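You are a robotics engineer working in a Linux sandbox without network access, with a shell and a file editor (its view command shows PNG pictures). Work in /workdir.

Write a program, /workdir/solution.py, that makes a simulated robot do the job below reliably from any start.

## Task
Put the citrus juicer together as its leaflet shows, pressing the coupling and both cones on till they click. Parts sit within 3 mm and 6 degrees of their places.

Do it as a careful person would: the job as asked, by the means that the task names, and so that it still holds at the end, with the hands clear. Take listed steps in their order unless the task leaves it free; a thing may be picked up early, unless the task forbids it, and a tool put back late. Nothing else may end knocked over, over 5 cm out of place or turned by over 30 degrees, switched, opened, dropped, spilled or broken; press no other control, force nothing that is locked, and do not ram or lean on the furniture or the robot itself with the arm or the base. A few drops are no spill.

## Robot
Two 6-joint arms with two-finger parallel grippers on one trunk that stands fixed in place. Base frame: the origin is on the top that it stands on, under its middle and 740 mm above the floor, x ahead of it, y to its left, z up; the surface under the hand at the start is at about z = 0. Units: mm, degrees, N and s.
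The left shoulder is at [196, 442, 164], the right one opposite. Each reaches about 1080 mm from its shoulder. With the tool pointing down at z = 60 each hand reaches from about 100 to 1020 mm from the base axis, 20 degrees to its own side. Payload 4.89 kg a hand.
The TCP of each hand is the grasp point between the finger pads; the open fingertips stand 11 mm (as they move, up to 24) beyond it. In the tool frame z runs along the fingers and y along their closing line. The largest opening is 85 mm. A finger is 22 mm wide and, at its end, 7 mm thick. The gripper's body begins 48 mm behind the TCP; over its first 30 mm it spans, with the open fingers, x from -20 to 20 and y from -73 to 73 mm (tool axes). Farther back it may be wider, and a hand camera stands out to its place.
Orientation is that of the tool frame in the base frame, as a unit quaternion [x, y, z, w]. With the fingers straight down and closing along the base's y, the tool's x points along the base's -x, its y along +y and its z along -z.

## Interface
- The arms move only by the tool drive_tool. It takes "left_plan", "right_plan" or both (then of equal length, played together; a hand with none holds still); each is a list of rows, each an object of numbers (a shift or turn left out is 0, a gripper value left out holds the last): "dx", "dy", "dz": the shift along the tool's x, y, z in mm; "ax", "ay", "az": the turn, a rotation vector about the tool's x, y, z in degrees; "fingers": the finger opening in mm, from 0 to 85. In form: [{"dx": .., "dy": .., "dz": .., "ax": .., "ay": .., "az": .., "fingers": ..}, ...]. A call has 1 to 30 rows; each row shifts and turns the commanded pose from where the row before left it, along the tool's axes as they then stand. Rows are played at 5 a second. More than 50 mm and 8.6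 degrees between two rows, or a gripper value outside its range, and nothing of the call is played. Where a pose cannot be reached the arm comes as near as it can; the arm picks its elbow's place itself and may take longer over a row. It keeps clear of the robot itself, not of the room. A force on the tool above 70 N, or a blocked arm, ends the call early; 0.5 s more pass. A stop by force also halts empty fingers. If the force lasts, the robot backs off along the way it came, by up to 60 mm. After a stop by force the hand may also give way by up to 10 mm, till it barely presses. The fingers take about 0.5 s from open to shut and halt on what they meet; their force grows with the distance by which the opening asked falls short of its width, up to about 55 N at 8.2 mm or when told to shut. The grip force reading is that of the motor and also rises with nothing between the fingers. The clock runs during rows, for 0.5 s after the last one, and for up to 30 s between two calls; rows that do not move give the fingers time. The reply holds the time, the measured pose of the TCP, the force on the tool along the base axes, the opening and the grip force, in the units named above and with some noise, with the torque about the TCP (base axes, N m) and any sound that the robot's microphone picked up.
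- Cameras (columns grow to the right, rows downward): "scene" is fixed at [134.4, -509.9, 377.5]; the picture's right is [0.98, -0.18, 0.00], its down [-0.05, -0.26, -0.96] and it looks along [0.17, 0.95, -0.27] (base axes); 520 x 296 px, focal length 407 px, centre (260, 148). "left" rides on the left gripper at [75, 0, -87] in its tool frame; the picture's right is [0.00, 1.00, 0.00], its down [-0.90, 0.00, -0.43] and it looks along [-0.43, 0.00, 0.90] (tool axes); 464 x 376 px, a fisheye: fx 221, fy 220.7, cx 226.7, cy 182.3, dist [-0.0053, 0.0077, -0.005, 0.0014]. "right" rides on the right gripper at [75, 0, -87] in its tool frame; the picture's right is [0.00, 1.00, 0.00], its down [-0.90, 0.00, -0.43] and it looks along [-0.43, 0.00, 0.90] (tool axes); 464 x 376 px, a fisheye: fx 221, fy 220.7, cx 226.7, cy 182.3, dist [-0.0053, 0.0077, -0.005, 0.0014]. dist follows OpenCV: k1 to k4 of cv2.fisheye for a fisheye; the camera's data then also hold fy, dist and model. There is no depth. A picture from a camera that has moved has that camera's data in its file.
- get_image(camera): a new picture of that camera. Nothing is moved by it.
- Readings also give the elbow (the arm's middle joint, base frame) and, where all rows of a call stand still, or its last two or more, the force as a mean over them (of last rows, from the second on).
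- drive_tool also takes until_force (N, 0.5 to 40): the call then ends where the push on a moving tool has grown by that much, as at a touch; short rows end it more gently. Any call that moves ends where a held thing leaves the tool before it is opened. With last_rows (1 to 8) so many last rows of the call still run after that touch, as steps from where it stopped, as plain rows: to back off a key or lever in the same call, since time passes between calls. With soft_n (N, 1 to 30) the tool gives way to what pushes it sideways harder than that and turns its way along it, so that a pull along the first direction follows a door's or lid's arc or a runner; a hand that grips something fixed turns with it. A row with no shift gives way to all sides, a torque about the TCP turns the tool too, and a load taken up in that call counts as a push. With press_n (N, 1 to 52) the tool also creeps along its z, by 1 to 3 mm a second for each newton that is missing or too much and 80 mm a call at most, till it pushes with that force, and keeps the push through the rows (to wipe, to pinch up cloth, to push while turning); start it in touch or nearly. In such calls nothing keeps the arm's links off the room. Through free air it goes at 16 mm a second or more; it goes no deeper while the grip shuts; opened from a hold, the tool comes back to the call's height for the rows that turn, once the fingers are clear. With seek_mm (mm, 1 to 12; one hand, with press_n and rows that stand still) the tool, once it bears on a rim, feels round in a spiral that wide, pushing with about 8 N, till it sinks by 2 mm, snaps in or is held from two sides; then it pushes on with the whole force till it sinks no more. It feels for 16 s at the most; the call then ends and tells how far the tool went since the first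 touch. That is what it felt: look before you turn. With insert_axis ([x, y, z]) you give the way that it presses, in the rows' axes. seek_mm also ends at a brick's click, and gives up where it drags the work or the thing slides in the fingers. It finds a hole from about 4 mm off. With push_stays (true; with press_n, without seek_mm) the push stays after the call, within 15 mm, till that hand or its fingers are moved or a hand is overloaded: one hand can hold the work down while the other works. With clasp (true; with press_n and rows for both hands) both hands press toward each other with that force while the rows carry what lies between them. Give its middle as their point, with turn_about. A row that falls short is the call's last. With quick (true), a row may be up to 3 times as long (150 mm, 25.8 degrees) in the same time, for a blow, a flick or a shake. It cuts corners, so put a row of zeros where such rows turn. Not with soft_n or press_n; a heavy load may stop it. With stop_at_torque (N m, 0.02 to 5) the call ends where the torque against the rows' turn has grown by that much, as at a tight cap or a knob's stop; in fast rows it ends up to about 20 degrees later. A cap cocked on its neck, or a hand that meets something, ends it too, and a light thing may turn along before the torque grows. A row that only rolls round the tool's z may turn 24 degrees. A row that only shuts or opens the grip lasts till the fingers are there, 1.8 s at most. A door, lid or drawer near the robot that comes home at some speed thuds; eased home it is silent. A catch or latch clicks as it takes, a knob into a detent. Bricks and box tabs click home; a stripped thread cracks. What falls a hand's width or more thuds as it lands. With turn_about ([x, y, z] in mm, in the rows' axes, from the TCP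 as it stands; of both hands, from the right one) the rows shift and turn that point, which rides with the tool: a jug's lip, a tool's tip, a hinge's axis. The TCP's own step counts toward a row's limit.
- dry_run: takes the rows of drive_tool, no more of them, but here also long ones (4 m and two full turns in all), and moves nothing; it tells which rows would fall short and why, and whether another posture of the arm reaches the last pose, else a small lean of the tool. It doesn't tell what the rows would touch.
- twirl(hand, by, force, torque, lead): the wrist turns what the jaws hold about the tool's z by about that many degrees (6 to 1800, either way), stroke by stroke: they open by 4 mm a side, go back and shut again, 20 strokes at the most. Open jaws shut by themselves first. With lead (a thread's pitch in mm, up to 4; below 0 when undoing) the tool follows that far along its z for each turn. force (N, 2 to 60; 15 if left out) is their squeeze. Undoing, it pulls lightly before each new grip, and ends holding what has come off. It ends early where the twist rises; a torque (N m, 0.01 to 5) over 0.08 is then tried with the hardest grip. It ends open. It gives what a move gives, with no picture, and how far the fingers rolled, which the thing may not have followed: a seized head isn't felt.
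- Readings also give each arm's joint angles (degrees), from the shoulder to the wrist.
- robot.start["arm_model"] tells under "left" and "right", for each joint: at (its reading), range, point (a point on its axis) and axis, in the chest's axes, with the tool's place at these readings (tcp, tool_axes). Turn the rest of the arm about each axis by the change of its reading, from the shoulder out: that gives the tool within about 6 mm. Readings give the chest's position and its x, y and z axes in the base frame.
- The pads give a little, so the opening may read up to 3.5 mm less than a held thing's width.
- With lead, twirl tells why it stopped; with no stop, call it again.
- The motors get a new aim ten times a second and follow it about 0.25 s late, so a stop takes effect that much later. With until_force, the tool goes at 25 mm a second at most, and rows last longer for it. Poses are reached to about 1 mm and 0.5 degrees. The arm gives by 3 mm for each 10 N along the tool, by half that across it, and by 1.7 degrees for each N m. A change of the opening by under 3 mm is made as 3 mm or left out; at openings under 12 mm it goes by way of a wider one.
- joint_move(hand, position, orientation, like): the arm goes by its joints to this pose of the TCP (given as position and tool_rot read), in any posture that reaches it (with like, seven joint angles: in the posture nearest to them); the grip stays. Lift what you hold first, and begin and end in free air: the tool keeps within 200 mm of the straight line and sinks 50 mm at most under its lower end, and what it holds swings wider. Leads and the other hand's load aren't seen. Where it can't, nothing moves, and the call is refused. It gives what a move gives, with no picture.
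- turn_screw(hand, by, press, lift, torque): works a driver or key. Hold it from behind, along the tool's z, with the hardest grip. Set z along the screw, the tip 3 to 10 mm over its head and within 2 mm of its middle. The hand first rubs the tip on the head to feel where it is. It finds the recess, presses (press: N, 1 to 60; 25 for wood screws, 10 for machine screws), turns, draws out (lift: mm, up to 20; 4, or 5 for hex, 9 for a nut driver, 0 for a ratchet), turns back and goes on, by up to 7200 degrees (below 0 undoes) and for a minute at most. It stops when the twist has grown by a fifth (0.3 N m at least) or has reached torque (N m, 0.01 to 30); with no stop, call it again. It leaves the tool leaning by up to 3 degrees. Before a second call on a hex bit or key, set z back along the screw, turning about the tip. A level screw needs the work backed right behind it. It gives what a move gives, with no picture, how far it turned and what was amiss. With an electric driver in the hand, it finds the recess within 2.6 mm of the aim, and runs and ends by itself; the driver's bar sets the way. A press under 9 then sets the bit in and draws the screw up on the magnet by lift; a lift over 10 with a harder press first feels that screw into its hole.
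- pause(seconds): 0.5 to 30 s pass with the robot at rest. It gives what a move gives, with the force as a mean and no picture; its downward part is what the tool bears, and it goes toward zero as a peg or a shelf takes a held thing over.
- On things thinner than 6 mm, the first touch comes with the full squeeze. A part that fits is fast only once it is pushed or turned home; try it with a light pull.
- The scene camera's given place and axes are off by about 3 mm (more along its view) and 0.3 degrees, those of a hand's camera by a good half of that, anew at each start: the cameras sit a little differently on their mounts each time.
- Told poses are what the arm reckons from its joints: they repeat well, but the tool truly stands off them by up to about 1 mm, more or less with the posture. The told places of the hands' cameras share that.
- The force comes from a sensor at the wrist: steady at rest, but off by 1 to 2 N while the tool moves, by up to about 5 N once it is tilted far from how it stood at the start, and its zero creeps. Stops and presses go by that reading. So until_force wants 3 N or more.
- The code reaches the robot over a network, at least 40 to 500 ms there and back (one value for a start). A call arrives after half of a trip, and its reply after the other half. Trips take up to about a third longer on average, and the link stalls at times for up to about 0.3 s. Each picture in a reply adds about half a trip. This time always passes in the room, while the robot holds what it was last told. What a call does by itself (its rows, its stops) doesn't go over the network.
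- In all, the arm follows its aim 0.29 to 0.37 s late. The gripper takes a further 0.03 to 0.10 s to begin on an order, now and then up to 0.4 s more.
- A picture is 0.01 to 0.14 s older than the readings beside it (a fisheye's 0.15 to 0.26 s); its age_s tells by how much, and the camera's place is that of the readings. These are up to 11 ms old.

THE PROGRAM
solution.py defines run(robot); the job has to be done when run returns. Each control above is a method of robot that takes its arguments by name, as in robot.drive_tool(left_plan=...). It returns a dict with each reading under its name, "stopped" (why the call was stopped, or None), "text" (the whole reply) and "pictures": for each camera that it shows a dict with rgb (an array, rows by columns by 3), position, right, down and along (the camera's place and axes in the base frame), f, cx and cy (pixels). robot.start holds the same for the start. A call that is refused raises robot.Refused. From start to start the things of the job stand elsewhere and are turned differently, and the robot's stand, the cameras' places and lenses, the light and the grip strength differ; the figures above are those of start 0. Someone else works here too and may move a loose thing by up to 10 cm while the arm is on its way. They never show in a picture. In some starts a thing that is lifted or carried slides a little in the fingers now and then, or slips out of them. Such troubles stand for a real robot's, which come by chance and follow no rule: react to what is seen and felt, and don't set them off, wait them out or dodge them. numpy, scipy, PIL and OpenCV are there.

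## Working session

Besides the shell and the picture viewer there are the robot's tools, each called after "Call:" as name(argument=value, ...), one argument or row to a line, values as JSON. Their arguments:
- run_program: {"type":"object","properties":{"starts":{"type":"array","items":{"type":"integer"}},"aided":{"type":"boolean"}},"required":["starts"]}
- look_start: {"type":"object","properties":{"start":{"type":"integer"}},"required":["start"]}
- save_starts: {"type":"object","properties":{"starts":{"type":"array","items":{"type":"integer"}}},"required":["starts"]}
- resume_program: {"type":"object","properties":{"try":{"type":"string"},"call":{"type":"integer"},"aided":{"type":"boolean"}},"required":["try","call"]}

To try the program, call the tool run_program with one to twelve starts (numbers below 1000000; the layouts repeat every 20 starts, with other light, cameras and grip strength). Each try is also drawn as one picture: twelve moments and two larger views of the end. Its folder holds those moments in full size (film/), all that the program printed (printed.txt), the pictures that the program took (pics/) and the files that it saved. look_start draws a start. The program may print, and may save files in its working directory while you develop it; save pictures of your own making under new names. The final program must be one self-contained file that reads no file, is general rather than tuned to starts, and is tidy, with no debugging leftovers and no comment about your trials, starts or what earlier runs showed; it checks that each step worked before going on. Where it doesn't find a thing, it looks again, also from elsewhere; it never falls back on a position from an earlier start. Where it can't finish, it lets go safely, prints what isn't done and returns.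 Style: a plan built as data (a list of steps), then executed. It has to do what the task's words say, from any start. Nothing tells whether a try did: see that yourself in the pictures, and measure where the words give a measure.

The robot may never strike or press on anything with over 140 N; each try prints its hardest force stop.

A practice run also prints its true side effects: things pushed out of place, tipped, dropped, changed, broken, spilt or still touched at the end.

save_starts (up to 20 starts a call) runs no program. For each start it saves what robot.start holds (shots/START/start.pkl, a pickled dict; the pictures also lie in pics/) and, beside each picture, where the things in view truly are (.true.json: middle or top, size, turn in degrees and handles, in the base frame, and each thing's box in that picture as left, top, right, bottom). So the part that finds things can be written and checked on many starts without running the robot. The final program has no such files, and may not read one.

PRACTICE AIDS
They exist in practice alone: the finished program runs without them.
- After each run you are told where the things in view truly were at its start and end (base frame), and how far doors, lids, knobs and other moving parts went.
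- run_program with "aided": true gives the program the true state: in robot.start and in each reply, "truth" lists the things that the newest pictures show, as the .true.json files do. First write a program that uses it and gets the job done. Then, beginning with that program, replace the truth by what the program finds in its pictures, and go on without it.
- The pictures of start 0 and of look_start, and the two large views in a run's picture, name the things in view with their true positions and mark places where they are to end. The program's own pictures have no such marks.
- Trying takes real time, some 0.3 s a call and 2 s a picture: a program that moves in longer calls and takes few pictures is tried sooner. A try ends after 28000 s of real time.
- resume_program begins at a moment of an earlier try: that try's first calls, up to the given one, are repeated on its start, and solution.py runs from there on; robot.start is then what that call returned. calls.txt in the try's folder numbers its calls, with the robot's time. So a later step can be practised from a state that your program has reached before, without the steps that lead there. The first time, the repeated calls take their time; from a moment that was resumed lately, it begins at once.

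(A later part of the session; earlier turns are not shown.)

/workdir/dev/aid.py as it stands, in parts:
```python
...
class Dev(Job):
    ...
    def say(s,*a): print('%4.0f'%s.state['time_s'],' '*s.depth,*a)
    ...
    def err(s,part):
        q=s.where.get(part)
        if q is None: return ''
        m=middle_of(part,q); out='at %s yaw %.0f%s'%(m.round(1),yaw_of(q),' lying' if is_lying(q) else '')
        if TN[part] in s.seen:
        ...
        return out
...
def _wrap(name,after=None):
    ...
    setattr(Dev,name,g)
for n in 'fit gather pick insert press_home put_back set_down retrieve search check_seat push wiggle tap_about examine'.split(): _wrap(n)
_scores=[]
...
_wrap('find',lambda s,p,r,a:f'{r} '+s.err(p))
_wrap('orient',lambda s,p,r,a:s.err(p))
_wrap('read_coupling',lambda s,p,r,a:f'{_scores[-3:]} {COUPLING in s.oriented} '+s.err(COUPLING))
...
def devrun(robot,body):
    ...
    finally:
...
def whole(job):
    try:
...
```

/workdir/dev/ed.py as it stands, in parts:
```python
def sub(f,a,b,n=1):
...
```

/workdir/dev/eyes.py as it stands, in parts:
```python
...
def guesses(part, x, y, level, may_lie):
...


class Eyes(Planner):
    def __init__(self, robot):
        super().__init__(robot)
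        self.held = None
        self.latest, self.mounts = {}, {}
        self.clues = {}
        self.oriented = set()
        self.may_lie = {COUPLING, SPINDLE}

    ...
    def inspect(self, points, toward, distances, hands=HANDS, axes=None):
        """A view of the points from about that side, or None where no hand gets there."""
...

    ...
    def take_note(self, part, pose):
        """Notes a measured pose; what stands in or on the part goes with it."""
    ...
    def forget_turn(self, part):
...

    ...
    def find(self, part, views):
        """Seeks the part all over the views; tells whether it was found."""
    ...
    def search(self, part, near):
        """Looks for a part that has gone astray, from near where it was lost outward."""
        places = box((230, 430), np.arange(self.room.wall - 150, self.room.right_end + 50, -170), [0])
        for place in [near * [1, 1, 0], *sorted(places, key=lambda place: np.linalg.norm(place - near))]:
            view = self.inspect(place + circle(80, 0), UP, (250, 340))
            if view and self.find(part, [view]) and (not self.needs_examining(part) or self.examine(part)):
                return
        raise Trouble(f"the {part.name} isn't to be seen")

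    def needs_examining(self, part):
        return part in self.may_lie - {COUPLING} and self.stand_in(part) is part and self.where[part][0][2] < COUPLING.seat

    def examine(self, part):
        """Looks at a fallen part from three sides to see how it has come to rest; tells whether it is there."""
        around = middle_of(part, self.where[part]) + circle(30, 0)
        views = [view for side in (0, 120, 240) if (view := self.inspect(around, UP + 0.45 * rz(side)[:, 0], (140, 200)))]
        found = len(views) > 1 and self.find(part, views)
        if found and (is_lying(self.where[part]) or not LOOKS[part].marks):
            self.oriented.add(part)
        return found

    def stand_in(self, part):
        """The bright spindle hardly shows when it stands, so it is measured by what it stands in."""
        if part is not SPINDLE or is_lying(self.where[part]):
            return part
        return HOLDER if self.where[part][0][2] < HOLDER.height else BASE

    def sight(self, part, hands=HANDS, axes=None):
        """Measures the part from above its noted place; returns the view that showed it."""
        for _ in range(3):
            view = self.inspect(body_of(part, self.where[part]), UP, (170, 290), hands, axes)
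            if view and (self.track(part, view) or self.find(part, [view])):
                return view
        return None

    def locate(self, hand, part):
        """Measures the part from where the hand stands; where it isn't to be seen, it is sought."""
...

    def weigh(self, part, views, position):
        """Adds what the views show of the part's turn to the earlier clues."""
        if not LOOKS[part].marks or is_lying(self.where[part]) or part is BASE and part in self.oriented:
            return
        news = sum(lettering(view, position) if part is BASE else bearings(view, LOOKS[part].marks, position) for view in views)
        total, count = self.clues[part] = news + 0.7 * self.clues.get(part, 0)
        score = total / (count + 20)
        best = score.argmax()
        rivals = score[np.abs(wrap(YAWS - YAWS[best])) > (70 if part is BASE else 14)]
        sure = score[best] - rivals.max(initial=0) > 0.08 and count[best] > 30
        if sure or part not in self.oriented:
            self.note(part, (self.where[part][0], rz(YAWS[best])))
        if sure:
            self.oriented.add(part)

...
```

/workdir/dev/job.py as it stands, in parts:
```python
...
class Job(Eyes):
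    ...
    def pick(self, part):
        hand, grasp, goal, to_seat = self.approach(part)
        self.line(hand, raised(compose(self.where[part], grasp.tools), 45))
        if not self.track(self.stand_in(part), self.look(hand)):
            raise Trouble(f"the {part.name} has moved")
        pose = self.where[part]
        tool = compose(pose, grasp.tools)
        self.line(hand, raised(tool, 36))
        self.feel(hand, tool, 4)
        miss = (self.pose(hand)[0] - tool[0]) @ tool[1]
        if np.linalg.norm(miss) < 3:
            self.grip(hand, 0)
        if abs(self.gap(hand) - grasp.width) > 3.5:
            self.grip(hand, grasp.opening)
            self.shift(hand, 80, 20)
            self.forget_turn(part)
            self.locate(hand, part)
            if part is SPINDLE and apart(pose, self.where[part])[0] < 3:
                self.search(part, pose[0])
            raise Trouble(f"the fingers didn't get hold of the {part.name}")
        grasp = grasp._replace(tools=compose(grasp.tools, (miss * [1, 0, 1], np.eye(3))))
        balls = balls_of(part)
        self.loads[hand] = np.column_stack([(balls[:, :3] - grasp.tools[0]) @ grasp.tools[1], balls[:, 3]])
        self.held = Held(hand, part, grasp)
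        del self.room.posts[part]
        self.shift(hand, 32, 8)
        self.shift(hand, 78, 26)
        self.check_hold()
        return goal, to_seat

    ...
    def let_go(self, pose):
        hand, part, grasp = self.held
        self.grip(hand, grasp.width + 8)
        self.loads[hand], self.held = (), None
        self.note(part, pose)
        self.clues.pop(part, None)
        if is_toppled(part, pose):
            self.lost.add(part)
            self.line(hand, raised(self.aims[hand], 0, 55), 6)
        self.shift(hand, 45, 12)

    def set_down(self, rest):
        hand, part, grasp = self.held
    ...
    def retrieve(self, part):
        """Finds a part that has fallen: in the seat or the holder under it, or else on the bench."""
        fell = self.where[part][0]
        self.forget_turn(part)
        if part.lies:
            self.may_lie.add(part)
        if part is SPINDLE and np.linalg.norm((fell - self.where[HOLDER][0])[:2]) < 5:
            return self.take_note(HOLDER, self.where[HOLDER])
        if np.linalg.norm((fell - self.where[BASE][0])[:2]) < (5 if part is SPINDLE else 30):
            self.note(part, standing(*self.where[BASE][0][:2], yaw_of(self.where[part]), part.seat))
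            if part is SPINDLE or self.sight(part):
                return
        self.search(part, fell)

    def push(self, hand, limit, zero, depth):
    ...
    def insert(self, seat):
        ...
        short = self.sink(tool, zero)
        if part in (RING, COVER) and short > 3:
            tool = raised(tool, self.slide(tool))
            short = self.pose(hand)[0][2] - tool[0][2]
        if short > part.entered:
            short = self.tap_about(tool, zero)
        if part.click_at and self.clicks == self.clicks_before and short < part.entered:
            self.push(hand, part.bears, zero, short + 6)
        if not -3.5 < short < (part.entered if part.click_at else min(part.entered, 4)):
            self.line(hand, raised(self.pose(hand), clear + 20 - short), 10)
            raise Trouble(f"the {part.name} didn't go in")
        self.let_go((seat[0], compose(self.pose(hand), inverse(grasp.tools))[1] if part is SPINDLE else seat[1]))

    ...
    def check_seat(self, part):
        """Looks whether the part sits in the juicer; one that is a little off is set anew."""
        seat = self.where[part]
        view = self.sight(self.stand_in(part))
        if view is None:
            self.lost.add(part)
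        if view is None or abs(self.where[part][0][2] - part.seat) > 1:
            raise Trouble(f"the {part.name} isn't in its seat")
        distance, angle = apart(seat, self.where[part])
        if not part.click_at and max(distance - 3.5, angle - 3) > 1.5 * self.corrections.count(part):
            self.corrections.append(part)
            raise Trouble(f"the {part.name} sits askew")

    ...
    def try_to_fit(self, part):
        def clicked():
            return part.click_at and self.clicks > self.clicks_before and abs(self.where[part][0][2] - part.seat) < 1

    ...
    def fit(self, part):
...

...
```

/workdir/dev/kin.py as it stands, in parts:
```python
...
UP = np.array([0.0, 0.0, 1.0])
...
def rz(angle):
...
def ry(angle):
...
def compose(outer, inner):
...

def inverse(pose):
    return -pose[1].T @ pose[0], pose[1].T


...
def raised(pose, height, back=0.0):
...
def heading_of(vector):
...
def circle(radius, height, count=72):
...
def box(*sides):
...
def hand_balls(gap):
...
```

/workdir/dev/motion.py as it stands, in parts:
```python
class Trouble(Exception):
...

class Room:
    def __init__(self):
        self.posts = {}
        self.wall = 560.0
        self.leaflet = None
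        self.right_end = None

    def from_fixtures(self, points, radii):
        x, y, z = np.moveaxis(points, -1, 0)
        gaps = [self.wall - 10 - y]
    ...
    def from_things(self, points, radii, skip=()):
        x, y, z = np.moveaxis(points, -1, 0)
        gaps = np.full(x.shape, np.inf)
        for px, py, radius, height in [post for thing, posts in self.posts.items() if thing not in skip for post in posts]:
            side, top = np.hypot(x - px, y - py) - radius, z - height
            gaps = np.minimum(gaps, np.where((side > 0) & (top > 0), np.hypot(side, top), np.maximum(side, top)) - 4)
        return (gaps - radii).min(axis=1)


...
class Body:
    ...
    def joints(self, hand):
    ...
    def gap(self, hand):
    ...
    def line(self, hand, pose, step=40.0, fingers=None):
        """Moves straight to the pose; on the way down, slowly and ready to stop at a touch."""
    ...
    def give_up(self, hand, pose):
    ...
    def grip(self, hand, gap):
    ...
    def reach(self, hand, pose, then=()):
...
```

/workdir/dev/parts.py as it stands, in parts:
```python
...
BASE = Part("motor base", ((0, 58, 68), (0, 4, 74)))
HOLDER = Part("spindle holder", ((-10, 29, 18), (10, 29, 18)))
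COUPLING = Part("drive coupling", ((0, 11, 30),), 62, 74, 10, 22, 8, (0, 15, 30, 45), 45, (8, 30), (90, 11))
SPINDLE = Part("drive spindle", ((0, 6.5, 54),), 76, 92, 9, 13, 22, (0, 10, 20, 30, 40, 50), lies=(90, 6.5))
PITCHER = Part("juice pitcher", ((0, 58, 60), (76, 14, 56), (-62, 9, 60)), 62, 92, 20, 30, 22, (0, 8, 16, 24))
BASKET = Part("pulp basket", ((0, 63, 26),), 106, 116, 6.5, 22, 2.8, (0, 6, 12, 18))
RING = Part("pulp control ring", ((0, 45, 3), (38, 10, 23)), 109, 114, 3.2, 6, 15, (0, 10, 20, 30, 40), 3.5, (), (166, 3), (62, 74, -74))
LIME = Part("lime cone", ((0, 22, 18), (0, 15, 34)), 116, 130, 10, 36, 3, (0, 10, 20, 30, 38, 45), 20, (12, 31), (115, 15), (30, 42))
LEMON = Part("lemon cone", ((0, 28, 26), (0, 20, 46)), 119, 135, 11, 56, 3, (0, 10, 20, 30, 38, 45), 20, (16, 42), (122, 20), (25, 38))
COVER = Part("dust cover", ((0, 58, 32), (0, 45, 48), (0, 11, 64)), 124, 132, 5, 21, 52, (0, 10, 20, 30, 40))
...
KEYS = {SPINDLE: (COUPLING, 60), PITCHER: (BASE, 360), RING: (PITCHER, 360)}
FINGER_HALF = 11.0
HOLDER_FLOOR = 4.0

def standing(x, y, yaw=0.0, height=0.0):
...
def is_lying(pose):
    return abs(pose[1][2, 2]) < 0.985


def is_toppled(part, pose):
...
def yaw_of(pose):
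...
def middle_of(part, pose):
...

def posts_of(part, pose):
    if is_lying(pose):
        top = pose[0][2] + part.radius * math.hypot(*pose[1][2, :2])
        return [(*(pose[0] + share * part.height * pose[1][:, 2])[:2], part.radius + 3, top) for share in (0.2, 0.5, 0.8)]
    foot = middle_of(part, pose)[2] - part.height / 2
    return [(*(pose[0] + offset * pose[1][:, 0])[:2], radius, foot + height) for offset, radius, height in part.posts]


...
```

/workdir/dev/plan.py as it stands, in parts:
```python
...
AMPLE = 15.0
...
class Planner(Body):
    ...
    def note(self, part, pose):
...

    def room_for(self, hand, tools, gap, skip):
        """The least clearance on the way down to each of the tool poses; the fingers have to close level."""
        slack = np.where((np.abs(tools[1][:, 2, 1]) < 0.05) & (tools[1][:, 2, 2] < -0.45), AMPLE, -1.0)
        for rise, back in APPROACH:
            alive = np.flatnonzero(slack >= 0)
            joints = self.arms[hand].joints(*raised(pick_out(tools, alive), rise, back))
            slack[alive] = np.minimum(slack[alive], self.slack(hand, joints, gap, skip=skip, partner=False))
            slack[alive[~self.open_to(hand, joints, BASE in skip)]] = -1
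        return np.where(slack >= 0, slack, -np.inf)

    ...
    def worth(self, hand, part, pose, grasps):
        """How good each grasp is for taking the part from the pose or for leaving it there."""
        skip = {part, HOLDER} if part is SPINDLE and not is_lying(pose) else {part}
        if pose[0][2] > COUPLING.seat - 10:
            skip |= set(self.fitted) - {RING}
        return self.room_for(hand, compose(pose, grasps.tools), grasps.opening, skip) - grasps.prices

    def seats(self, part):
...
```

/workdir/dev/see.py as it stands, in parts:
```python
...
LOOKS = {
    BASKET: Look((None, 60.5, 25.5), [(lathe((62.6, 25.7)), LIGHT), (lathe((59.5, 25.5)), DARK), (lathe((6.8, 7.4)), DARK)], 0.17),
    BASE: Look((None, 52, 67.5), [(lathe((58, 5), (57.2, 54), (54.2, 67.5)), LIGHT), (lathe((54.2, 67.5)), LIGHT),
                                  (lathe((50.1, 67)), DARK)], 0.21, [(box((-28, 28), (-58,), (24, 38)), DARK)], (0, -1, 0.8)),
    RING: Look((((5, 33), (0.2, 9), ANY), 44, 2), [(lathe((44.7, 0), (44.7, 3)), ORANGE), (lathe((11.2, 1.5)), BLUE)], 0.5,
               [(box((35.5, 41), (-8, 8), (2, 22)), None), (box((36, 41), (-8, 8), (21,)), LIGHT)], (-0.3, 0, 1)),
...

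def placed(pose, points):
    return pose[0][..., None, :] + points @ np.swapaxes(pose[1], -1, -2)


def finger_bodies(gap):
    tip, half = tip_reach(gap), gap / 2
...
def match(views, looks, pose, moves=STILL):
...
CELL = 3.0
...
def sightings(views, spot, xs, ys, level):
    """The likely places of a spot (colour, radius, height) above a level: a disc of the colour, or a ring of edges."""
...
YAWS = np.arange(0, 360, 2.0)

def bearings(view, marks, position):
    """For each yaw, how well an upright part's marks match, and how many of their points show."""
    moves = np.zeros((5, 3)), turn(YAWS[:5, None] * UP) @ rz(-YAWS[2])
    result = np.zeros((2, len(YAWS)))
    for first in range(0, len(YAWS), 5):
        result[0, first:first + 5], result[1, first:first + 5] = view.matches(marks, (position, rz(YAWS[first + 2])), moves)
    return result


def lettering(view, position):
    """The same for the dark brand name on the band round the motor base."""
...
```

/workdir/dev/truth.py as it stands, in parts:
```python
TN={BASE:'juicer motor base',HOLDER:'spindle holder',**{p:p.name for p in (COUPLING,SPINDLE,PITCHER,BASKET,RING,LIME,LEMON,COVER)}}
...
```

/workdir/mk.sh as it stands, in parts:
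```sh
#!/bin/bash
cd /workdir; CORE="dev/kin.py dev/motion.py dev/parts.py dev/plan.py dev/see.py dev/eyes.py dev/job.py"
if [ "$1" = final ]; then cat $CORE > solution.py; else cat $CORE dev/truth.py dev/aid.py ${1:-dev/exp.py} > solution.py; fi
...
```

```bash
cd /workdir && cp -r dev old/dev_before_perch && cat > /tmp/e1.py <<'EOF'
exec(open('/workdir/dev/ed.py').read())
sub('parts.py','''    return abs(pose[1][2, 2]) < 0.985
''','''    return -0.985 < pose[1][2, 2] < 0.7
''')
sub('parts.py','''def posts_of(part, pose):
    if is_lying(pose):
        top = pose[0][2] + part.radius * math.hypot(*pose[1][2, :2])
        return [(*(pose[0] + share * part.height * pose[1][:, 2])[:2], part.radius + 3, top) for share in (0.2, 0.5, 0.8)]
    foot = middle_of(part, pose)[2] - part.height / 2
    return [(*(pose[0] + offset * pose[1][:, 0])[:2], radius, foot + height) for offset, radius, height in part.posts]
''','''def is_seated(part, pose):
    return abs(pose[0][2] - part.seat) < 0.01


def is_perched(part, pose):
    """Whether the part rests on the juicer, but not in its seat."""
    return middle_of(part, pose)[2] > 55 and not is_seated(part, pose)


def posts_of(part, pose):
    slant = math.hypot(*pose[1][2, :2])
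    if is_lying(pose):
        top = max(pose[0][2] + part.radius * slant, middle_of(part, pose)[2] + part.lies[1])
        return [(*(pose[0] + share * part.height * pose[1][:, 2])[:2], part.radius + 3, top) for share in (0.2, 0.5, 0.8)]
    foot = middle_of(part, pose)[2] - part.height / 2
    return [(*(pose[0] + pose[1] @ [offset, 0, height / 2])[:2], radius + slant * height / 2, foot + height + slant * (abs(offset) + radius))
            for offset, radius, height in part.posts]
''')
sub('parts.py','''FINGER_HALF = 11.0
''','''# What the fingers can meet on top of the juicer: inner radius, outer radius and height of each part's rings.
RELIEF = {BASE: ((-9, 50, 62), (50, 58, 68), (-9, 4, 74)), COUPLING: ((-9, 11, 92),), SPINDLE: ((-9, 5, 130),),
          PITCHER: ((54, 59, 122), (-9, 15, 102)), BASKET: ((-9, 55, 109), (55, 63, 132)), RING: ((-9, 45, 112),),
          LIME: ((-9, 20, 128), (-9, 10, 150)), LEMON: ((-9, 27, 140), (-9, 16, 165))}
FINGER_HALF = 11.0
''')
sub('motion.py','''class Room:
''','''def from_corner(side, top):
    return np.where((side > 0) & (top > 0), np.hypot(side, top), np.maximum(side, top))


class Room:
''')
sub('motion.py','''            side, top = np.hypot(x - px, y - py) - radius, z - height
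            gaps = np.minimum(gaps, np.where((side > 0) & (top > 0), np.hypot(side, top), np.maximum(side, top)) - 4)
''','''            gaps = np.minimum(gaps, from_corner(np.hypot(x - px, y - py) - radius, z - height) - 4)
''')
sub('see.py','''def placed(pose, points):
    return pose[0][..., None, :] + points @ np.swapaxes(pose[1], -1, -2)


''','')
sub('kin.py','''def inverse(pose):''','''def placed(pose, points):
    return pose[0][..., None, :] + points @ np.swapaxes(pose[1], -1, -2)


def inverse(pose):''')
sub('plan.py','''    def room_for(self, hand, tools, gap, skip):
        """The least clearance on the way down to each of the tool poses; the fingers have to close level."""
        slack = np.where((np.abs(tools[1][:, 2, 1]) < 0.05) & (tools[1][:, 2, 2] < -0.45), AMPLE, -1.0)
''','''    def room_for(self, hand, tools, gap, skip, skew=0.05):
        """The least clearance on the way down to each of the tool poses; the fingers have to close about level."""
        slack = np.where((np.abs(tools[1][:, 2, 1]) < skew) & (tools[1][:, 2, 2] < -0.45), AMPLE, -1.0)
''')
sub('plan.py','''        if pose[0][2] > COUPLING.seat - 10:
            skip |= set(self.fitted) - {RING}
        return self.room_for(hand, compose(pose, grasps.tools), grasps.opening, skip) - grasps.prices
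''','''        tools = compose(pose, grasps.tools)
        if is_perched(part, pose):
            room = self.room_for(hand, tools, grasps.opening, {part, *self.fitted}, 0.5)
            return room + 4 * np.minimum(self.from_juicer(tools, grasps.opening), 3) - 20 * np.abs(tools[1][:, 2, 1]) - grasps.prices
        if is_seated(part, pose):
            skip |= set(self.fitted) - {RING}
        return self.room_for(hand, tools, grasps.opening, skip) - grasps.prices

    def from_juicer(self, tools, gap):
        """The hand's clearance from the rims and the hub of the juicer at each of the tool poses."""
        balls = hand_balls(gap)
        x, y, z = np.moveaxis(placed(tools, balls[:, :3]) - self.where[BASE][0], -1, 0)
        gaps = [from_corner(np.maximum(np.hypot(x, y) - outer, inner - np.hypot(x, y)), z - height)
                for part in self.fitted for inner, outer, height in RELIEF[part]]
        return (np.min(gaps, axis=0) - balls[:, 3]).min(axis=-1)
''')
sub('see.py','''def bearings(view, marks, position):
    """For each yaw, how well an upright part's marks match, and how many of their points show."""''','''def bearings(view, marks, position, slant):
    """For each yaw, how well the marks of a part with that slant match, and how many of their points show."""''')
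sub('see.py','''(position, rz(YAWS[first + 2])), moves)''','''(position, slant @ rz(YAWS[first + 2])), moves)''')
sub('eyes.py','''        news = sum(lettering(view, position) if part is BASE else bearings(view, LOOKS[part].marks, position) for view in views)
''','''        slant = self.where[part][1] @ rz(-yaw_of(self.where[part]))
        news = sum(lettering(view, position) if part is BASE else bearings(view, LOOKS[part].marks, position, slant) for view in views)
''')
sub('eyes.py','''(self.where[part][0], rz(YAWS[best])))''','''(self.where[part][0], slant @ rz(YAWS[best])))''')
sub('eyes.py','''class Eyes(Planner):''','''def refine_freely(part, views, pose):
    """The part's pose at any height and slant that fits the views best, and its match."""
    pivot = LOOKS[part].spot[2] * UP
    for shift, swing in ((8, 20), (4, 12), (2, 6)):
        pose, _ = fit(views, LOOKS[part].outlines, pose, np.eye(3, 6) * shift, pivot)
        pose, score = fit(views, LOOKS[part].outlines, pose, np.eye(2, 6, 3) * swing, pivot)
    axis = pose[1][:, 2]
    return (pose[0], rz(heading_of(axis)) @ ry(math.degrees(math.acos(np.clip(axis[2], -1, 1)))) @ rz(180)), score


class Eyes(Planner):''')
sub('eyes.py','''        places = box((230, 430), np.arange(self.room.wall - 150, self.room.right_end + 50, -170), [0])
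        for place in [near * [1, 1, 0], *sorted(places, key=lambda place: np.linalg.norm(place - near))]:
            view = self.inspect(place + circle(80, 0), UP, (250, 340))
            if view and self.find(part, [view]) and (not self.needs_examining(part) or self.examine(part)):
                return
        raise Trouble(f"the {part.name} isn't to be seen")
''','''        places = box((230, 430), np.arange(self.room.wall - 150, self.room.right_end + 50, -170), [0])
        may_perch = near[2] > 50 and part not in self.fitted and math.dist(near[:2], self.where[BASE][0][:2]) < 130
        if may_perch and self.find_perched(part):
            return
        for place in [near * [1, 1, 0], *sorted(places, key=lambda place: np.linalg.norm(place - near))]:
            view = self.inspect(place + circle(80, 0), UP, (250, 340))
            if view and self.find(part, [view]) and (not self.needs_examining(part) or self.examine(part)):
                return
        raise Trouble(f"the {part.name} isn't to be seen")

    def look_round(self, points, distances):
        return [view for side in (0, 120, 240) if (view := self.inspect(points, UP + 0.45 * rz(side)[:, 0], distances))]

    def find_perched(self, part):
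        """Seeks the part in and on the juicer; tells whether it was found."""
        x, y, _ = self.where[BASE][0]
        seat, span = standing(x, y, 0, part.seat), np.arange(-120, 120, CELL)
        self.room.posts[part] = [(x, y, BASE.radius + part.radius, part.entry + part.height + 25)]
        views = self.look_round(seat[0] + circle(65, 15), (170, 240))
        if len(views) < 2:
            return False
        leads = [lead for rise in range(-12, 40, 12) for lead in sightings(views, LOOKS[part].spot, x + span, y + span, part.seat + rise)]
        poses = [raised(guess, place[2]) for _, place in sorted(leads, key=lambda lead: -lead[0])[:3]
                 for guess in guesses(part, *place[:2], 0, bool(part.lies))]
        pose, score = max((refine_freely(part, views, pose) for pose in [seat, *poses]), key=lambda entry: entry[1])
        if score < max(LOOKS[part].enough, 0.3) or middle_of(part, pose)[2] < 55:
            return False
        self.forget_turn(part)
        self.note(part, seat if np.linalg.norm(pose[0] - seat[0]) < 3 and pose[1][2, 2] > 0.99 else pose)
        self.weigh(part, views, self.where[part][0])
        return True
''')
sub('eyes.py','''        around = middle_of(part, self.where[part]) + circle(30, 0)
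        views = [view for side in (0, 120, 240) if (view := self.inspect(around, UP + 0.45 * rz(side)[:, 0], (140, 200)))]
''','''        views = self.look_round(middle_of(part, self.where[part]) + circle(30, 0), (140, 200))
''')
sub('eyes.py','''self.stand_in(part) is part and self.where[part][0][2] < COUPLING.seat''','''self.stand_in(part) is part and self.where[part][0][2] < 50''')
sub('eyes.py','''        if part is not SPINDLE or is_lying(self.where[part]):
''','''        if part is not SPINDLE or is_lying(self.where[part]) or is_perched(part, self.where[part]):
''')
sub('job.py','''        self.loads[hand], self.held = (), None
        self.note(part, pose)
        self.clues.pop(part, None)
        if is_toppled(part, pose):
            self.lost.add(part)
            self.line(hand, raised(self.aims[hand], 0, 55), 6)
        self.shift(hand, 45, 12)
''','''        self.loads[hand], self.held = (), None
        toppled = is_toppled(part, self.where[part])
        self.note(part, pose)
        self.clues.pop(part, None)
        if toppled:
            self.lost.add(part)
            self.line(hand, raised(self.aims[hand], 0, 55), 6)
        self.shift(hand, 45, 12)
''')
sub('job.py','''        if part is SPINDLE and np.linalg.norm((fell - self.where[HOLDER][0])[:2]) < 5:
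            return self.take_note(HOLDER, self.where[HOLDER])
        if np.linalg.norm((fell - self.where[BASE][0])[:2]) < (5 if part is SPINDLE else 30):
            self.note(part, standing(*self.where[BASE][0][:2], yaw_of(self.where[part]), part.seat))
            if part is SPINDLE or self.sight(part):
                return
        self.search(part, fell)
''','''        if part is SPINDLE and math.dist(fell[:2], self.where[HOLDER][0][:2]) < 5:
            self.take_note(HOLDER, self.where[HOLDER])
        elif part is SPINDLE and math.dist(fell[:2], self.where[BASE][0][:2]) < 5:
            self.note(part, standing(*self.where[BASE][0][:2], yaw_of(self.where[part]), part.seat))
        else:
            self.search(part, fell)
''')
sub('job.py','''            self.shift(hand, 80, 20)
            self.forget_turn(part)
            self.locate(hand, part)
''','''            self.shift(hand, 80, 20)
            self.forget_turn(part)
            if is_perched(part, pose):
                self.lost.add(part)
                self.give_up(hand, tool)
            self.locate(hand, part)
''')
sub('job.py','''self.clicks > self.clicks_before and abs(self.where[part][0][2] - part.seat) < 1''','''self.clicks > self.clicks_before and is_seated(part, self.where[part])''')
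sub('job.py','''if view is None or abs(self.where[part][0][2] - part.seat) > 1:''','''if view is None or not is_seated(part, self.where[part]):''')
sub('job.py','''if not -3.5 < short < (part.entered if part.click_at else min(part.entered, 4)):''','''if not -3.5 < short < (part.entered if part.click_at else min(part.entered, 7.5 if part in (SPINDLE, PITCHER) else 4)):''')
sub('aid.py',"tap_about examine'.split()","tap_about examine'.split()")
sub('aid.py',"_wrap('orient',","_wrap('find_perched',lambda s,p,r,a:f'{r} {sorted(_scores[5::6])[-3:]} '+s.err(p)+' z-axis %s'%s.where[p][1][:,2].round(2)+' TRUE %s %s'%(s.T[TN[p]]['centre'],s.T[TN[p]]['tilt']))\n_wrap('orient',")
EOF
python3 /tmp/e1.py && sed -i 's/{sorted(_scores\[5::6\])\[-3:\]}/{max(_scores[-120:],default=0)}/' dev/aid.py && cat > dev/exp_perch.py <<'EOF'

def body(job):
    seed=int(job.robot.start['pictures']['scene']['rgb'].astype(int).sum()); rng=np.random.default_rng(seed)
    groups=DROPS
    todo=set(groups[rng.integers(len(groups))]); job.say('DROPS',[p.name for p in todo])
    insert=job.insert
    def drop(seat):
        hand,part,grasp=job.held
        if part not in todo: return insert(seat)
        todo.discard(part)
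        tool=compose((np.append(job.where[BASE][0][:2],part.seat),seat[1]),grasp.tools)
        clear=max(d.seat+d.height for d in job.fitted)+14-part.seat
        job.reach(hand,raised(tool,max(clear,70)),[tool])
        for _ in range(30):
            off=rng.uniform(3,40)*rz(rng.uniform(0,360))[:,0]+UP*(clear+rng.uniform(0,35))
            t=(tool[0]+off,tool[1])
            if job.slack(hand,job.arms[hand].joints(*t),job.gap(hand))[0]>0: break
        job.line(hand,t,25); job.grip(hand,grasp.width+8); job.say('DROPPED',part.name,off.round())
        raise Trouble('dropped')
    job.insert=drop
    whole(job)
DROPS=[(BASKET,RING,COVER),(BASKET,LIME,COVER),(RING,LEMON,COVER),(COUPLING,BASKET,LEMON),(SPINDLE,RING,LIME),(PITCHER,RING,LEMON)]
def run(robot): devrun(robot,body)
EOF
./mk.sh dev/exp_perch.py && python3 /tmp/g2.py 2>&1 | tail -8
```

```text
1798 solution.py
12 {} l38 l0 l0 r0 l0 r20 r0 r0 3s
13 {} r38 r0 l0 l0 l0 l0 l0 l20 4s
14 {} l45 l10 l0 l0 l0 l10 l0 l0 2s
15 {} r*0 l45 r0 l0 r0 r0 r0 r0 l10 4s
16 {} r45 l10 l0 l0 l0 r10 r10 l0 2s
17 {} l*40 r45 l0 l0 l0 l0 r10 r10 l10 3s
18 {} r45 r0 r0 r0 r0 r0 r0 r10 3s
19 {} l*0 l45 l20 l0 l6 l0 r38 l0 l0 2s
```

Call:
run_program(
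  starts=[200,201,202,203,204,206,207,208],
  aided=true,
)

```text
start 200: the program ran to its end; ended at 1835 s after 1148 calls; force stops 0; side effects: none; picture: runs/030_start200/film.png
truly, at the start (base frame, mm): juicer motor base middle [350.0, 291.0, 37.0], turned 0.0 degrees; drive spindle middle [209.0, 456.0, 31.0], turned -65.0 degrees; juice pitcher middle [445.0, 516.0, 30.0], turned 0.0 degrees; pulp basket middle [421.0, 120.0, 13.0], turned -41.0 degrees; pulp control ring middle [188.0, 322.0, 12.0], turned 35.0 degrees; dust cover middle [334.0, 731.0, 32.0], turned -39.0 degrees; drive coupling middle [384.0, 396.0, 11.0], turned -76.0 degrees; lime cone middle [289.0, 69.0, 17.0], turned -173.0 degrees; lemon cone middle [286.0, 534.0, 23.0], turned -175.0 degrees; brass thumb nut middle [326.0, -175.0, 8.0], turned -90.0 degrees; brass thumb nut middle [271.0, -175.0, 8.0], turned -90.0 degrees; spindle holder middle [209.0, 456.0, 9.0], turned -65.0 degrees; glass vase middle [441.0, -305.0, 50.0], turned -90.0 degrees; stand post middle [276.0, -247.0, 51.0], turned -90.0 degrees; glass vase middle [361.0, -305.0, 50.0], turned -90.0 degrees; citrus juicer leaflet middle [643.0, 362.0, 133.0], turned -90.0 degrees
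truly, at the end (base frame, mm): juicer motor base middle [350.0, 291.0, 37.0], turned 0.0 degrees; drive spindle middle [368.0, 311.0, 69.0], turned -96.0 degrees; juice pitcher middle [445.0, 516.0, 30.0], turned 0.0 degrees; pulp basket middle [421.0, 120.0, 13.0], turned -41.0 degrees; pulp control ring middle [188.0, 322.0, 12.0], turned 35.0 degrees; dust cover middle [334.0, 731.0, 32.0], turned -39.0 degrees; drive coupling middle [350.0, 291.0, 77.0], turned 70.0 degrees; lime cone middle [289.0, 69.0, 17.0], turned -173.0 degrees; lemon cone middle [286.0, 534.0, 23.0], turned -175.0 degrees; brass thumb nut middle [271.0, -175.0, 8.0], turned -90.0 degrees; brass thumb nut middle [326.0, -175.0, 8.0], turned -90.0 degrees; stand post middle [276.0, -247.0, 51.0], turned -90.0 degrees; post holder middle [276.0, -275.0, 10.0], turned -90.0 degrees; stand post middle [276.0, -303.0, 51.0], turned -90.0 degrees; glass vase middle [361.0, -305.0, 50.0], turned -90.0 degrees; glass vase middle [441.0, -305.0, 50.0], turned -90.0 degrees

start 201: the program ran to its end; ended at 1844 s after 1175 calls; force stops 0; side effects: none; picture: runs/030_start201/film.png
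truly, at the start (base frame, mm): juicer motor base middle [408.0, 129.0, 37.0], turned 104.0 degrees; drive spindle middle [244.0, 199.0, 31.0], turned -72.0 degrees; juice pitcher middle [443.0, 290.0, 30.0], turned 1.0 degrees; pulp basket middle [413.0, -54.0, 13.0], turned 8.0 degrees; pulp control ring middle [209.0, -155.0, 12.0], turned 42.0 degrees; dust cover middle [402.0, 461.0, 32.0], turned 153.0 degrees; drive coupling middle [166.0, 206.0, 11.0], turned -88.0 degrees; lime cone middle [289.0, 21.0, 17.0], turned -62.0 degrees; lemon cone middle [253.0, 400.0, 23.0], turned -73.0 degrees; citrus juicer leaflet middle [640.0, 100.0, 133.0], turned -90.0 degrees; spindle holder middle [244.0, 199.0, 9.0], turned -72.0 degrees
truly, at the end (base frame, mm): juicer motor base middle [409.0, 129.0, 37.0], turned 104.0 degrees; drive spindle middle [389.0, 140.0, 89.0], turned -85.0 degrees; juice pitcher middle [443.0, 290.0, 30.0], turned 1.0 degrees; pulp basket middle [413.0, -54.0, 13.0], turned 8.0 degrees; pulp control ring middle [209.0, -155.0, 12.0], turned 42.0 degrees; drive coupling middle [409.0, 129.0, 77.0], turned 106.0 degrees; lime cone middle [289.0, 21.0, 17.0], turned -62.0 degrees; lemon cone middle [253.0, 400.0, 23.0], turned -73.0 degrees; brass thumb nut middle [326.0, -425.0, 8.0], turned -90.0 degrees; brass thumb nut middle [271.0, -425.0, 8.0], turned -90.0 degrees; stand post middle [276.0, -497.0, 51.0], turned -90.0 degrees; glass vase middle [361.0, -555.0, 50.0], turned -90.0 degrees; glass vase middle [441.0, -555.0, 50.0], turned -90.0 degrees; stand post middle [276.0, -553.0, 51.0], turned -90.0 degrees; post holder middle [276.0, -525.0, 10.0], turned -90.0 degrees

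start 202: the program ran to its end; ended at 1688 s after 1150 calls; force stops 0; side effects: none; picture: runs/030_start202/film.png
truly, at the start (base frame, mm): juicer motor base middle [395.0, 46.0, 37.0], turned -57.0 degrees; drive spindle middle [241.0, 240.0, 31.0], turned -100.0 degrees; juice pitcher middle [434.0, 260.0, 30.0], turned 26.0 degrees; pulp basket middle [455.0, -156.0, 13.0], turned -85.0 degrees; pulp control ring middle [282.0, -314.0, 12.0], turned -114.0 degrees; dust cover middle [248.0, 412.0, 32.0], turned 83.0 degrees; drive coupling middle [137.0, -71.0, 11.0], turned -155.0 degrees; lime cone middle [141.0, 34.0, 17.0], turned -126.0 degrees; lemon cone middle [264.0, 124.0, 23.0], turned 92.0 degrees; citrus juicer leaflet middle [640.0, 100.0, 133.0], turned -90.0 degrees
truly, at the end (base frame, mm): juicer motor base middle [395.0, 46.0, 37.0], turned -57.0 degrees; drive spindle middle [395.0, 46.0, 103.0], turned -102.0 degrees; juice pitcher middle [404.0, 48.0, 92.0], turned 11.0 degrees; pulp basket middle [455.0, -156.0, 13.0], turned -85.0 degrees; pulp control ring middle [282.0, -314.0, 12.0], turned -114.0 degrees; dust cover middle [248.0, 412.0, 32.0], turned 83.0 degrees; drive coupling middle [395.0, 46.0, 77.0], turned -162.0 degrees; lime cone middle [141.0, 34.0, 17.0], turned -126.0 degrees; lemon cone middle [264.0, 124.0, 23.0], turned 92.0 degrees; spindle holder middle [241.0, 240.0, 9.0], turned -100.0 degrees; brass thumb nut middle [271.0, -425.0, 8.0], turned -90.0 degrees; brass thumb nut middle [326.0, -425.0, 8.0], turned -90.0 degrees; stand post middle [276.0, -497.0, 51.0], turned -90.0 degrees; stand post middle [276.0, -553.0, 51.0], turned -90.0 degrees; post holder middle [276.0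, -525.0, 10.0], turned -90.0 degrees; glass vase middle [361.0, -555.0, 50.0], turned -90.0 degrees

start 203: the program ran to its end; ended at 1021 s after 676 calls; force stops 0; side effects: none; picture: runs/030_start203/film.png
truly, at the start (base frame, mm): juicer motor base middle [215.0, 355.0, 37.0], turned 177.0 degrees; drive spindle middle [198.0, 486.0, 31.0], turned -117.0 degrees; juice pitcher middle [429.0, 668.0, 30.0], turned -79.0 degrees; pulp basket middle [211.0, 176.0, 13.0], turned -133.0 degrees; pulp control ring middle [381.0, 51.0, 12.0], turned -102.0 degrees; dust cover middle [176.0, 638.0, 32.0], turned 98.0 degrees; drive coupling middle [343.0, 304.0, 11.0], turned 33.0 degrees; lime cone middle [476.0, 489.0, 17.0], turned 37.0 degrees; lemon cone middle [361.0, 457.0, 23.0], turned 101.0 degrees; brass thumb nut middle [326.0, -125.0, 8.0], turned -90.0 degrees; glass vase middle [441.0, -255.0, 50.0], turned -90.0 degrees; brass thumb nut middle [271.0, -125.0, 8.0], turned -90.0 degrees; stand post middle [276.0, -197.0, 51.0], turned -90.0 degrees; glass vase middle [361.0, -255.0, 50.0], turned -90.0 degrees; stand post middle [276.0, -253.0, 51.0], turned -90.0 degrees; post holder middle [276.0, -225.0, 10.0], turned -90.0 degrees
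truly, at the end (base frame, mm): juicer motor base middle [215.0, 355.0, 37.0], turned 177.0 degrees; drive spindle middle [217.0, 355.0, 103.0], turned -119.0 degrees; juice pitcher middle [207.0, 355.0, 92.0], turned 178.0 degrees; pulp basket middle [217.0, 354.0, 119.0], turned -13.0 degrees; pulp control ring middle [198.0, 346.0, 143.0], turned 176.0 degrees; dust cover middle [410.0, 211.0, 32.0], turned 98.0 degrees; drive coupling middle [216.0, 355.0, 78.0], turned -59.0 degrees; lime cone middle [476.0, 489.0, 17.0], turned 37.0 degrees; lemon cone middle [361.0, 457.0, 23.0], turned 101.0 degrees; spindle holder middle [198.0, 486.0, 9.0], turned -117.0 degrees

start 204: the program ran to its end; ended at 1859 s after 1176 calls; force stops 0; side effects: none; picture: runs/030_start204/film.png
truly, at the start (base frame, mm): juicer motor base middle [407.0, 271.0, 37.0], turned 87.0 degrees; drive spindle middle [283.0, 419.0, 31.0], turned -90.0 degrees; juice pitcher middle [447.0, 515.0, 30.0], turned -9.0 degrees; pulp basket middle [411.0, 81.0, 13.0], turned -91.0 degrees; pulp control ring middle [224.0, 14.0, 12.0], turned 108.0 degrees; dust cover middle [180.0, 610.0, 32.0], turned -85.0 degrees; drive coupling middle [220.0, 482.0, 11.0], turned -13.0 degrees; lime cone middle [256.0, 182.0, 17.0], turned -19.0 degrees; lemon cone middle [215.0, 318.0, 23.0], turned -174.0 degrees; citrus juicer leaflet middle [640.0, 300.0, 133.0], turned -90.0 degrees
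truly, at the end (base frame, mm): juicer motor base middle [407.0, 271.0, 37.0], turned 87.0 degrees; drive spindle middle [408.0, 271.0, 103.0], turned -73.0 degrees; juice pitcher middle [409.0, 280.0, 92.0], turned 86.0 degrees; pulp basket middle [409.0, 270.0, 119.0], turned -89.0 degrees; pulp control ring middle [408.0, 270.0, 121.0], turned 86.0 degrees; dust cover middle [180.0, 610.0, 32.0], turned -85.0 degrees; lime cone middle [441.0, 251.0, 127.0], turned 69.0 degrees; lemon cone middle [215.0, 318.0, 23.0], turned -174.0 degrees; citrus juicer leaflet middle [640.0, 300.0, 133.0], turned -90.0 degrees; spindle holder middle [283.0, 419.0, 9.0], turned -90.0 degrees

start 206: the program ran to its end; ended at 1106 s after 616 calls; force stops 0; side effects: none; picture: runs/030_start206/film.png
truly, at the start (base frame, mm): juicer motor base middle [404.0, 183.0, 37.0], turned -157.0 degrees; drive spindle middle [260.0, 308.0, 31.0], turned -85.0 degrees; juice pitcher middle [399.0, 338.0, 30.0], turned -1.0 degrees; pulp basket middle [450.0, -4.0, 13.0], turned -74.0 degrees; pulp control ring middle [275.0, -95.0, 12.0], turned 2.0 degrees; dust cover middle [214.0, 540.0, 32.0], turned 79.0 degrees; drive coupling middle [206.0, 47.0, 11.0], turned 146.0 degrees; lime cone middle [316.0, -212.0, 17.0], turned 70.0 degrees; lemon cone middle [211.0, 210.0, 23.0], turned 38.0 degrees; citrus juicer leaflet middle [640.0, 200.0, 133.0], turned -90.0 degrees; spindle holder middle [260.0, 308.0, 9.0], turned -85.0 degrees; brass thumb nut middle [326.0, -325.0, 8.0], turned -90.0 degrees
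truly, at the end (base frame, mm): juicer motor base middle [403.0, 183.0, 37.0], turned -157.0 degrees; juice pitcher middle [395.0, 178.0, 92.0], turned -158.0 degrees; pulp basket middle [405.0, 183.0, 119.0], turned -77.0 degrees; pulp control ring middle [405.0, 183.0, 121.0], turned -160.0 degrees; dust cover middle [405.0, 182.0, 157.0], turned -170.0 degrees; lemon cone middle [404.0, 183.0, 142.0], turned 37.0 degrees; citrus juicer leaflet middle [640.0, 200.0, 133.0], turned -90.0 degrees; spindle holder middle [260.0, 308.0, 9.0], turned -85.0 degrees

start 207: the program ran to its end; ended at 492 s after 326 calls; force stops 0; side effects: none; picture: runs/030_start207/film.png
truly, at the start (base frame, mm): juicer motor base middle [141.0, 146.0, 37.0], turned -168.0 degrees; drive spindle middle [347.0, 231.0, 31.0], turned -84.0 degrees; juice pitcher middle [364.0, 86.0, 30.0], turned -169.0 degrees; pulp basket middle [531.0, -238.0, 13.0], turned -76.0 degrees; pulp control ring middle [146.0, -30.0, 12.0], turned -35.0 degrees; dust cover middle [485.0, 412.0, 32.0], turned 14.0 degrees; drive coupling middle [428.0, -42.0, 11.0], turned 83.0 degrees; lime cone middle [342.0, -93.0, 17.0], turned -154.0 degrees; lemon cone middle [319.0, 357.0, 23.0], turned -117.0 degrees; citrus juicer leaflet middle [633.0, 74.0, 133.0], turned -89.0 degrees; spindle holder middle [347.0, 231.0, 9.0], turned -84.0 degrees
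truly, at the end (base frame, mm): juicer motor base middle [141.0, 146.0, 37.0], turned -168.0 degrees; drive spindle middle [141.0, 146.0, 103.0], turned -80.0 degrees; juice pitcher middle [132.0, 144.0, 92.0], turned -169.0 degrees; pulp basket middle [141.0, 145.0, 119.0], turned -77.0 degrees; pulp control ring middle [141.0, 145.0, 121.0], turned -167.0 degrees; dust cover middle [485.0, 412.0, 32.0], turned 14.0 degrees; drive coupling middle [141.0, 146.0, 77.0], turned -81.0 degrees; lime cone middle [342.0, -93.0, 17.0], turned -154.0 degrees; lemon cone middle [319.0, 357.0, 23.0], turned -117.0 degrees; spindle holder middle [347.0, 231.0, 9.0], turned -84.0 degrees

start 208: the program ran to its end; ended at 617 s after 350 calls; force stops 0; side effects: none; picture: runs/030_start208/film.png
truly, at the start (base frame, mm): juicer motor base middle [376.0, 11.0, 37.0], turned 174.0 degrees; drive spindle middle [271.0, 198.0, 31.0], turned -98.0 degrees; juice pitcher middle [433.0, 313.0, 30.0], turned 1.0 degrees; pulp basket middle [284.0, -234.0, 13.0], turned 160.0 degrees; pulp control ring middle [128.0, -50.0, 12.0], turned -36.0 degrees; dust cover middle [252.0, 405.0, 32.0], turned -76.0 degrees; drive coupling middle [169.0, 217.0, 11.0], turned 124.0 degrees; lime cone middle [493.0, -136.0, 17.0], turned -130.0 degrees; lemon cone middle [221.0, 93.0, 23.0], turned -167.0 degrees; citrus juicer leaflet middle [640.0, 100.0, 133.0], turned -90.0 degrees; spindle holder middle [271.0, 198.0, 9.0], turned -98.0 degrees
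truly, at the end (base frame, mm): juicer motor base middle [376.0, 10.0, 37.0], turned 174.0 degrees; drive spindle middle [376.0, 10.0, 103.0], turned 165.0 degrees; juice pitcher middle [368.0, 12.0, 92.0], turned 173.0 degrees; pulp basket middle [377.0, 11.0, 119.0], turned 159.0 degrees; pulp control ring middle [364.0, 4.0, 140.0], turned 172.0 degrees; dust cover middle [252.0, 405.0, 32.0], turned -76.0 degrees; lime cone middle [493.0, -136.0, 17.0], turned -130.0 degrees; lemon cone middle [221.0, 93.0, 23.0], turned -167.0 degrees; citrus juicer leaflet middle [640.0, 100.0, 133.0], turned -90.0 degrees; spindle holder middle [271.0, 198.0, 9.0], turned -98.0 degrees
```

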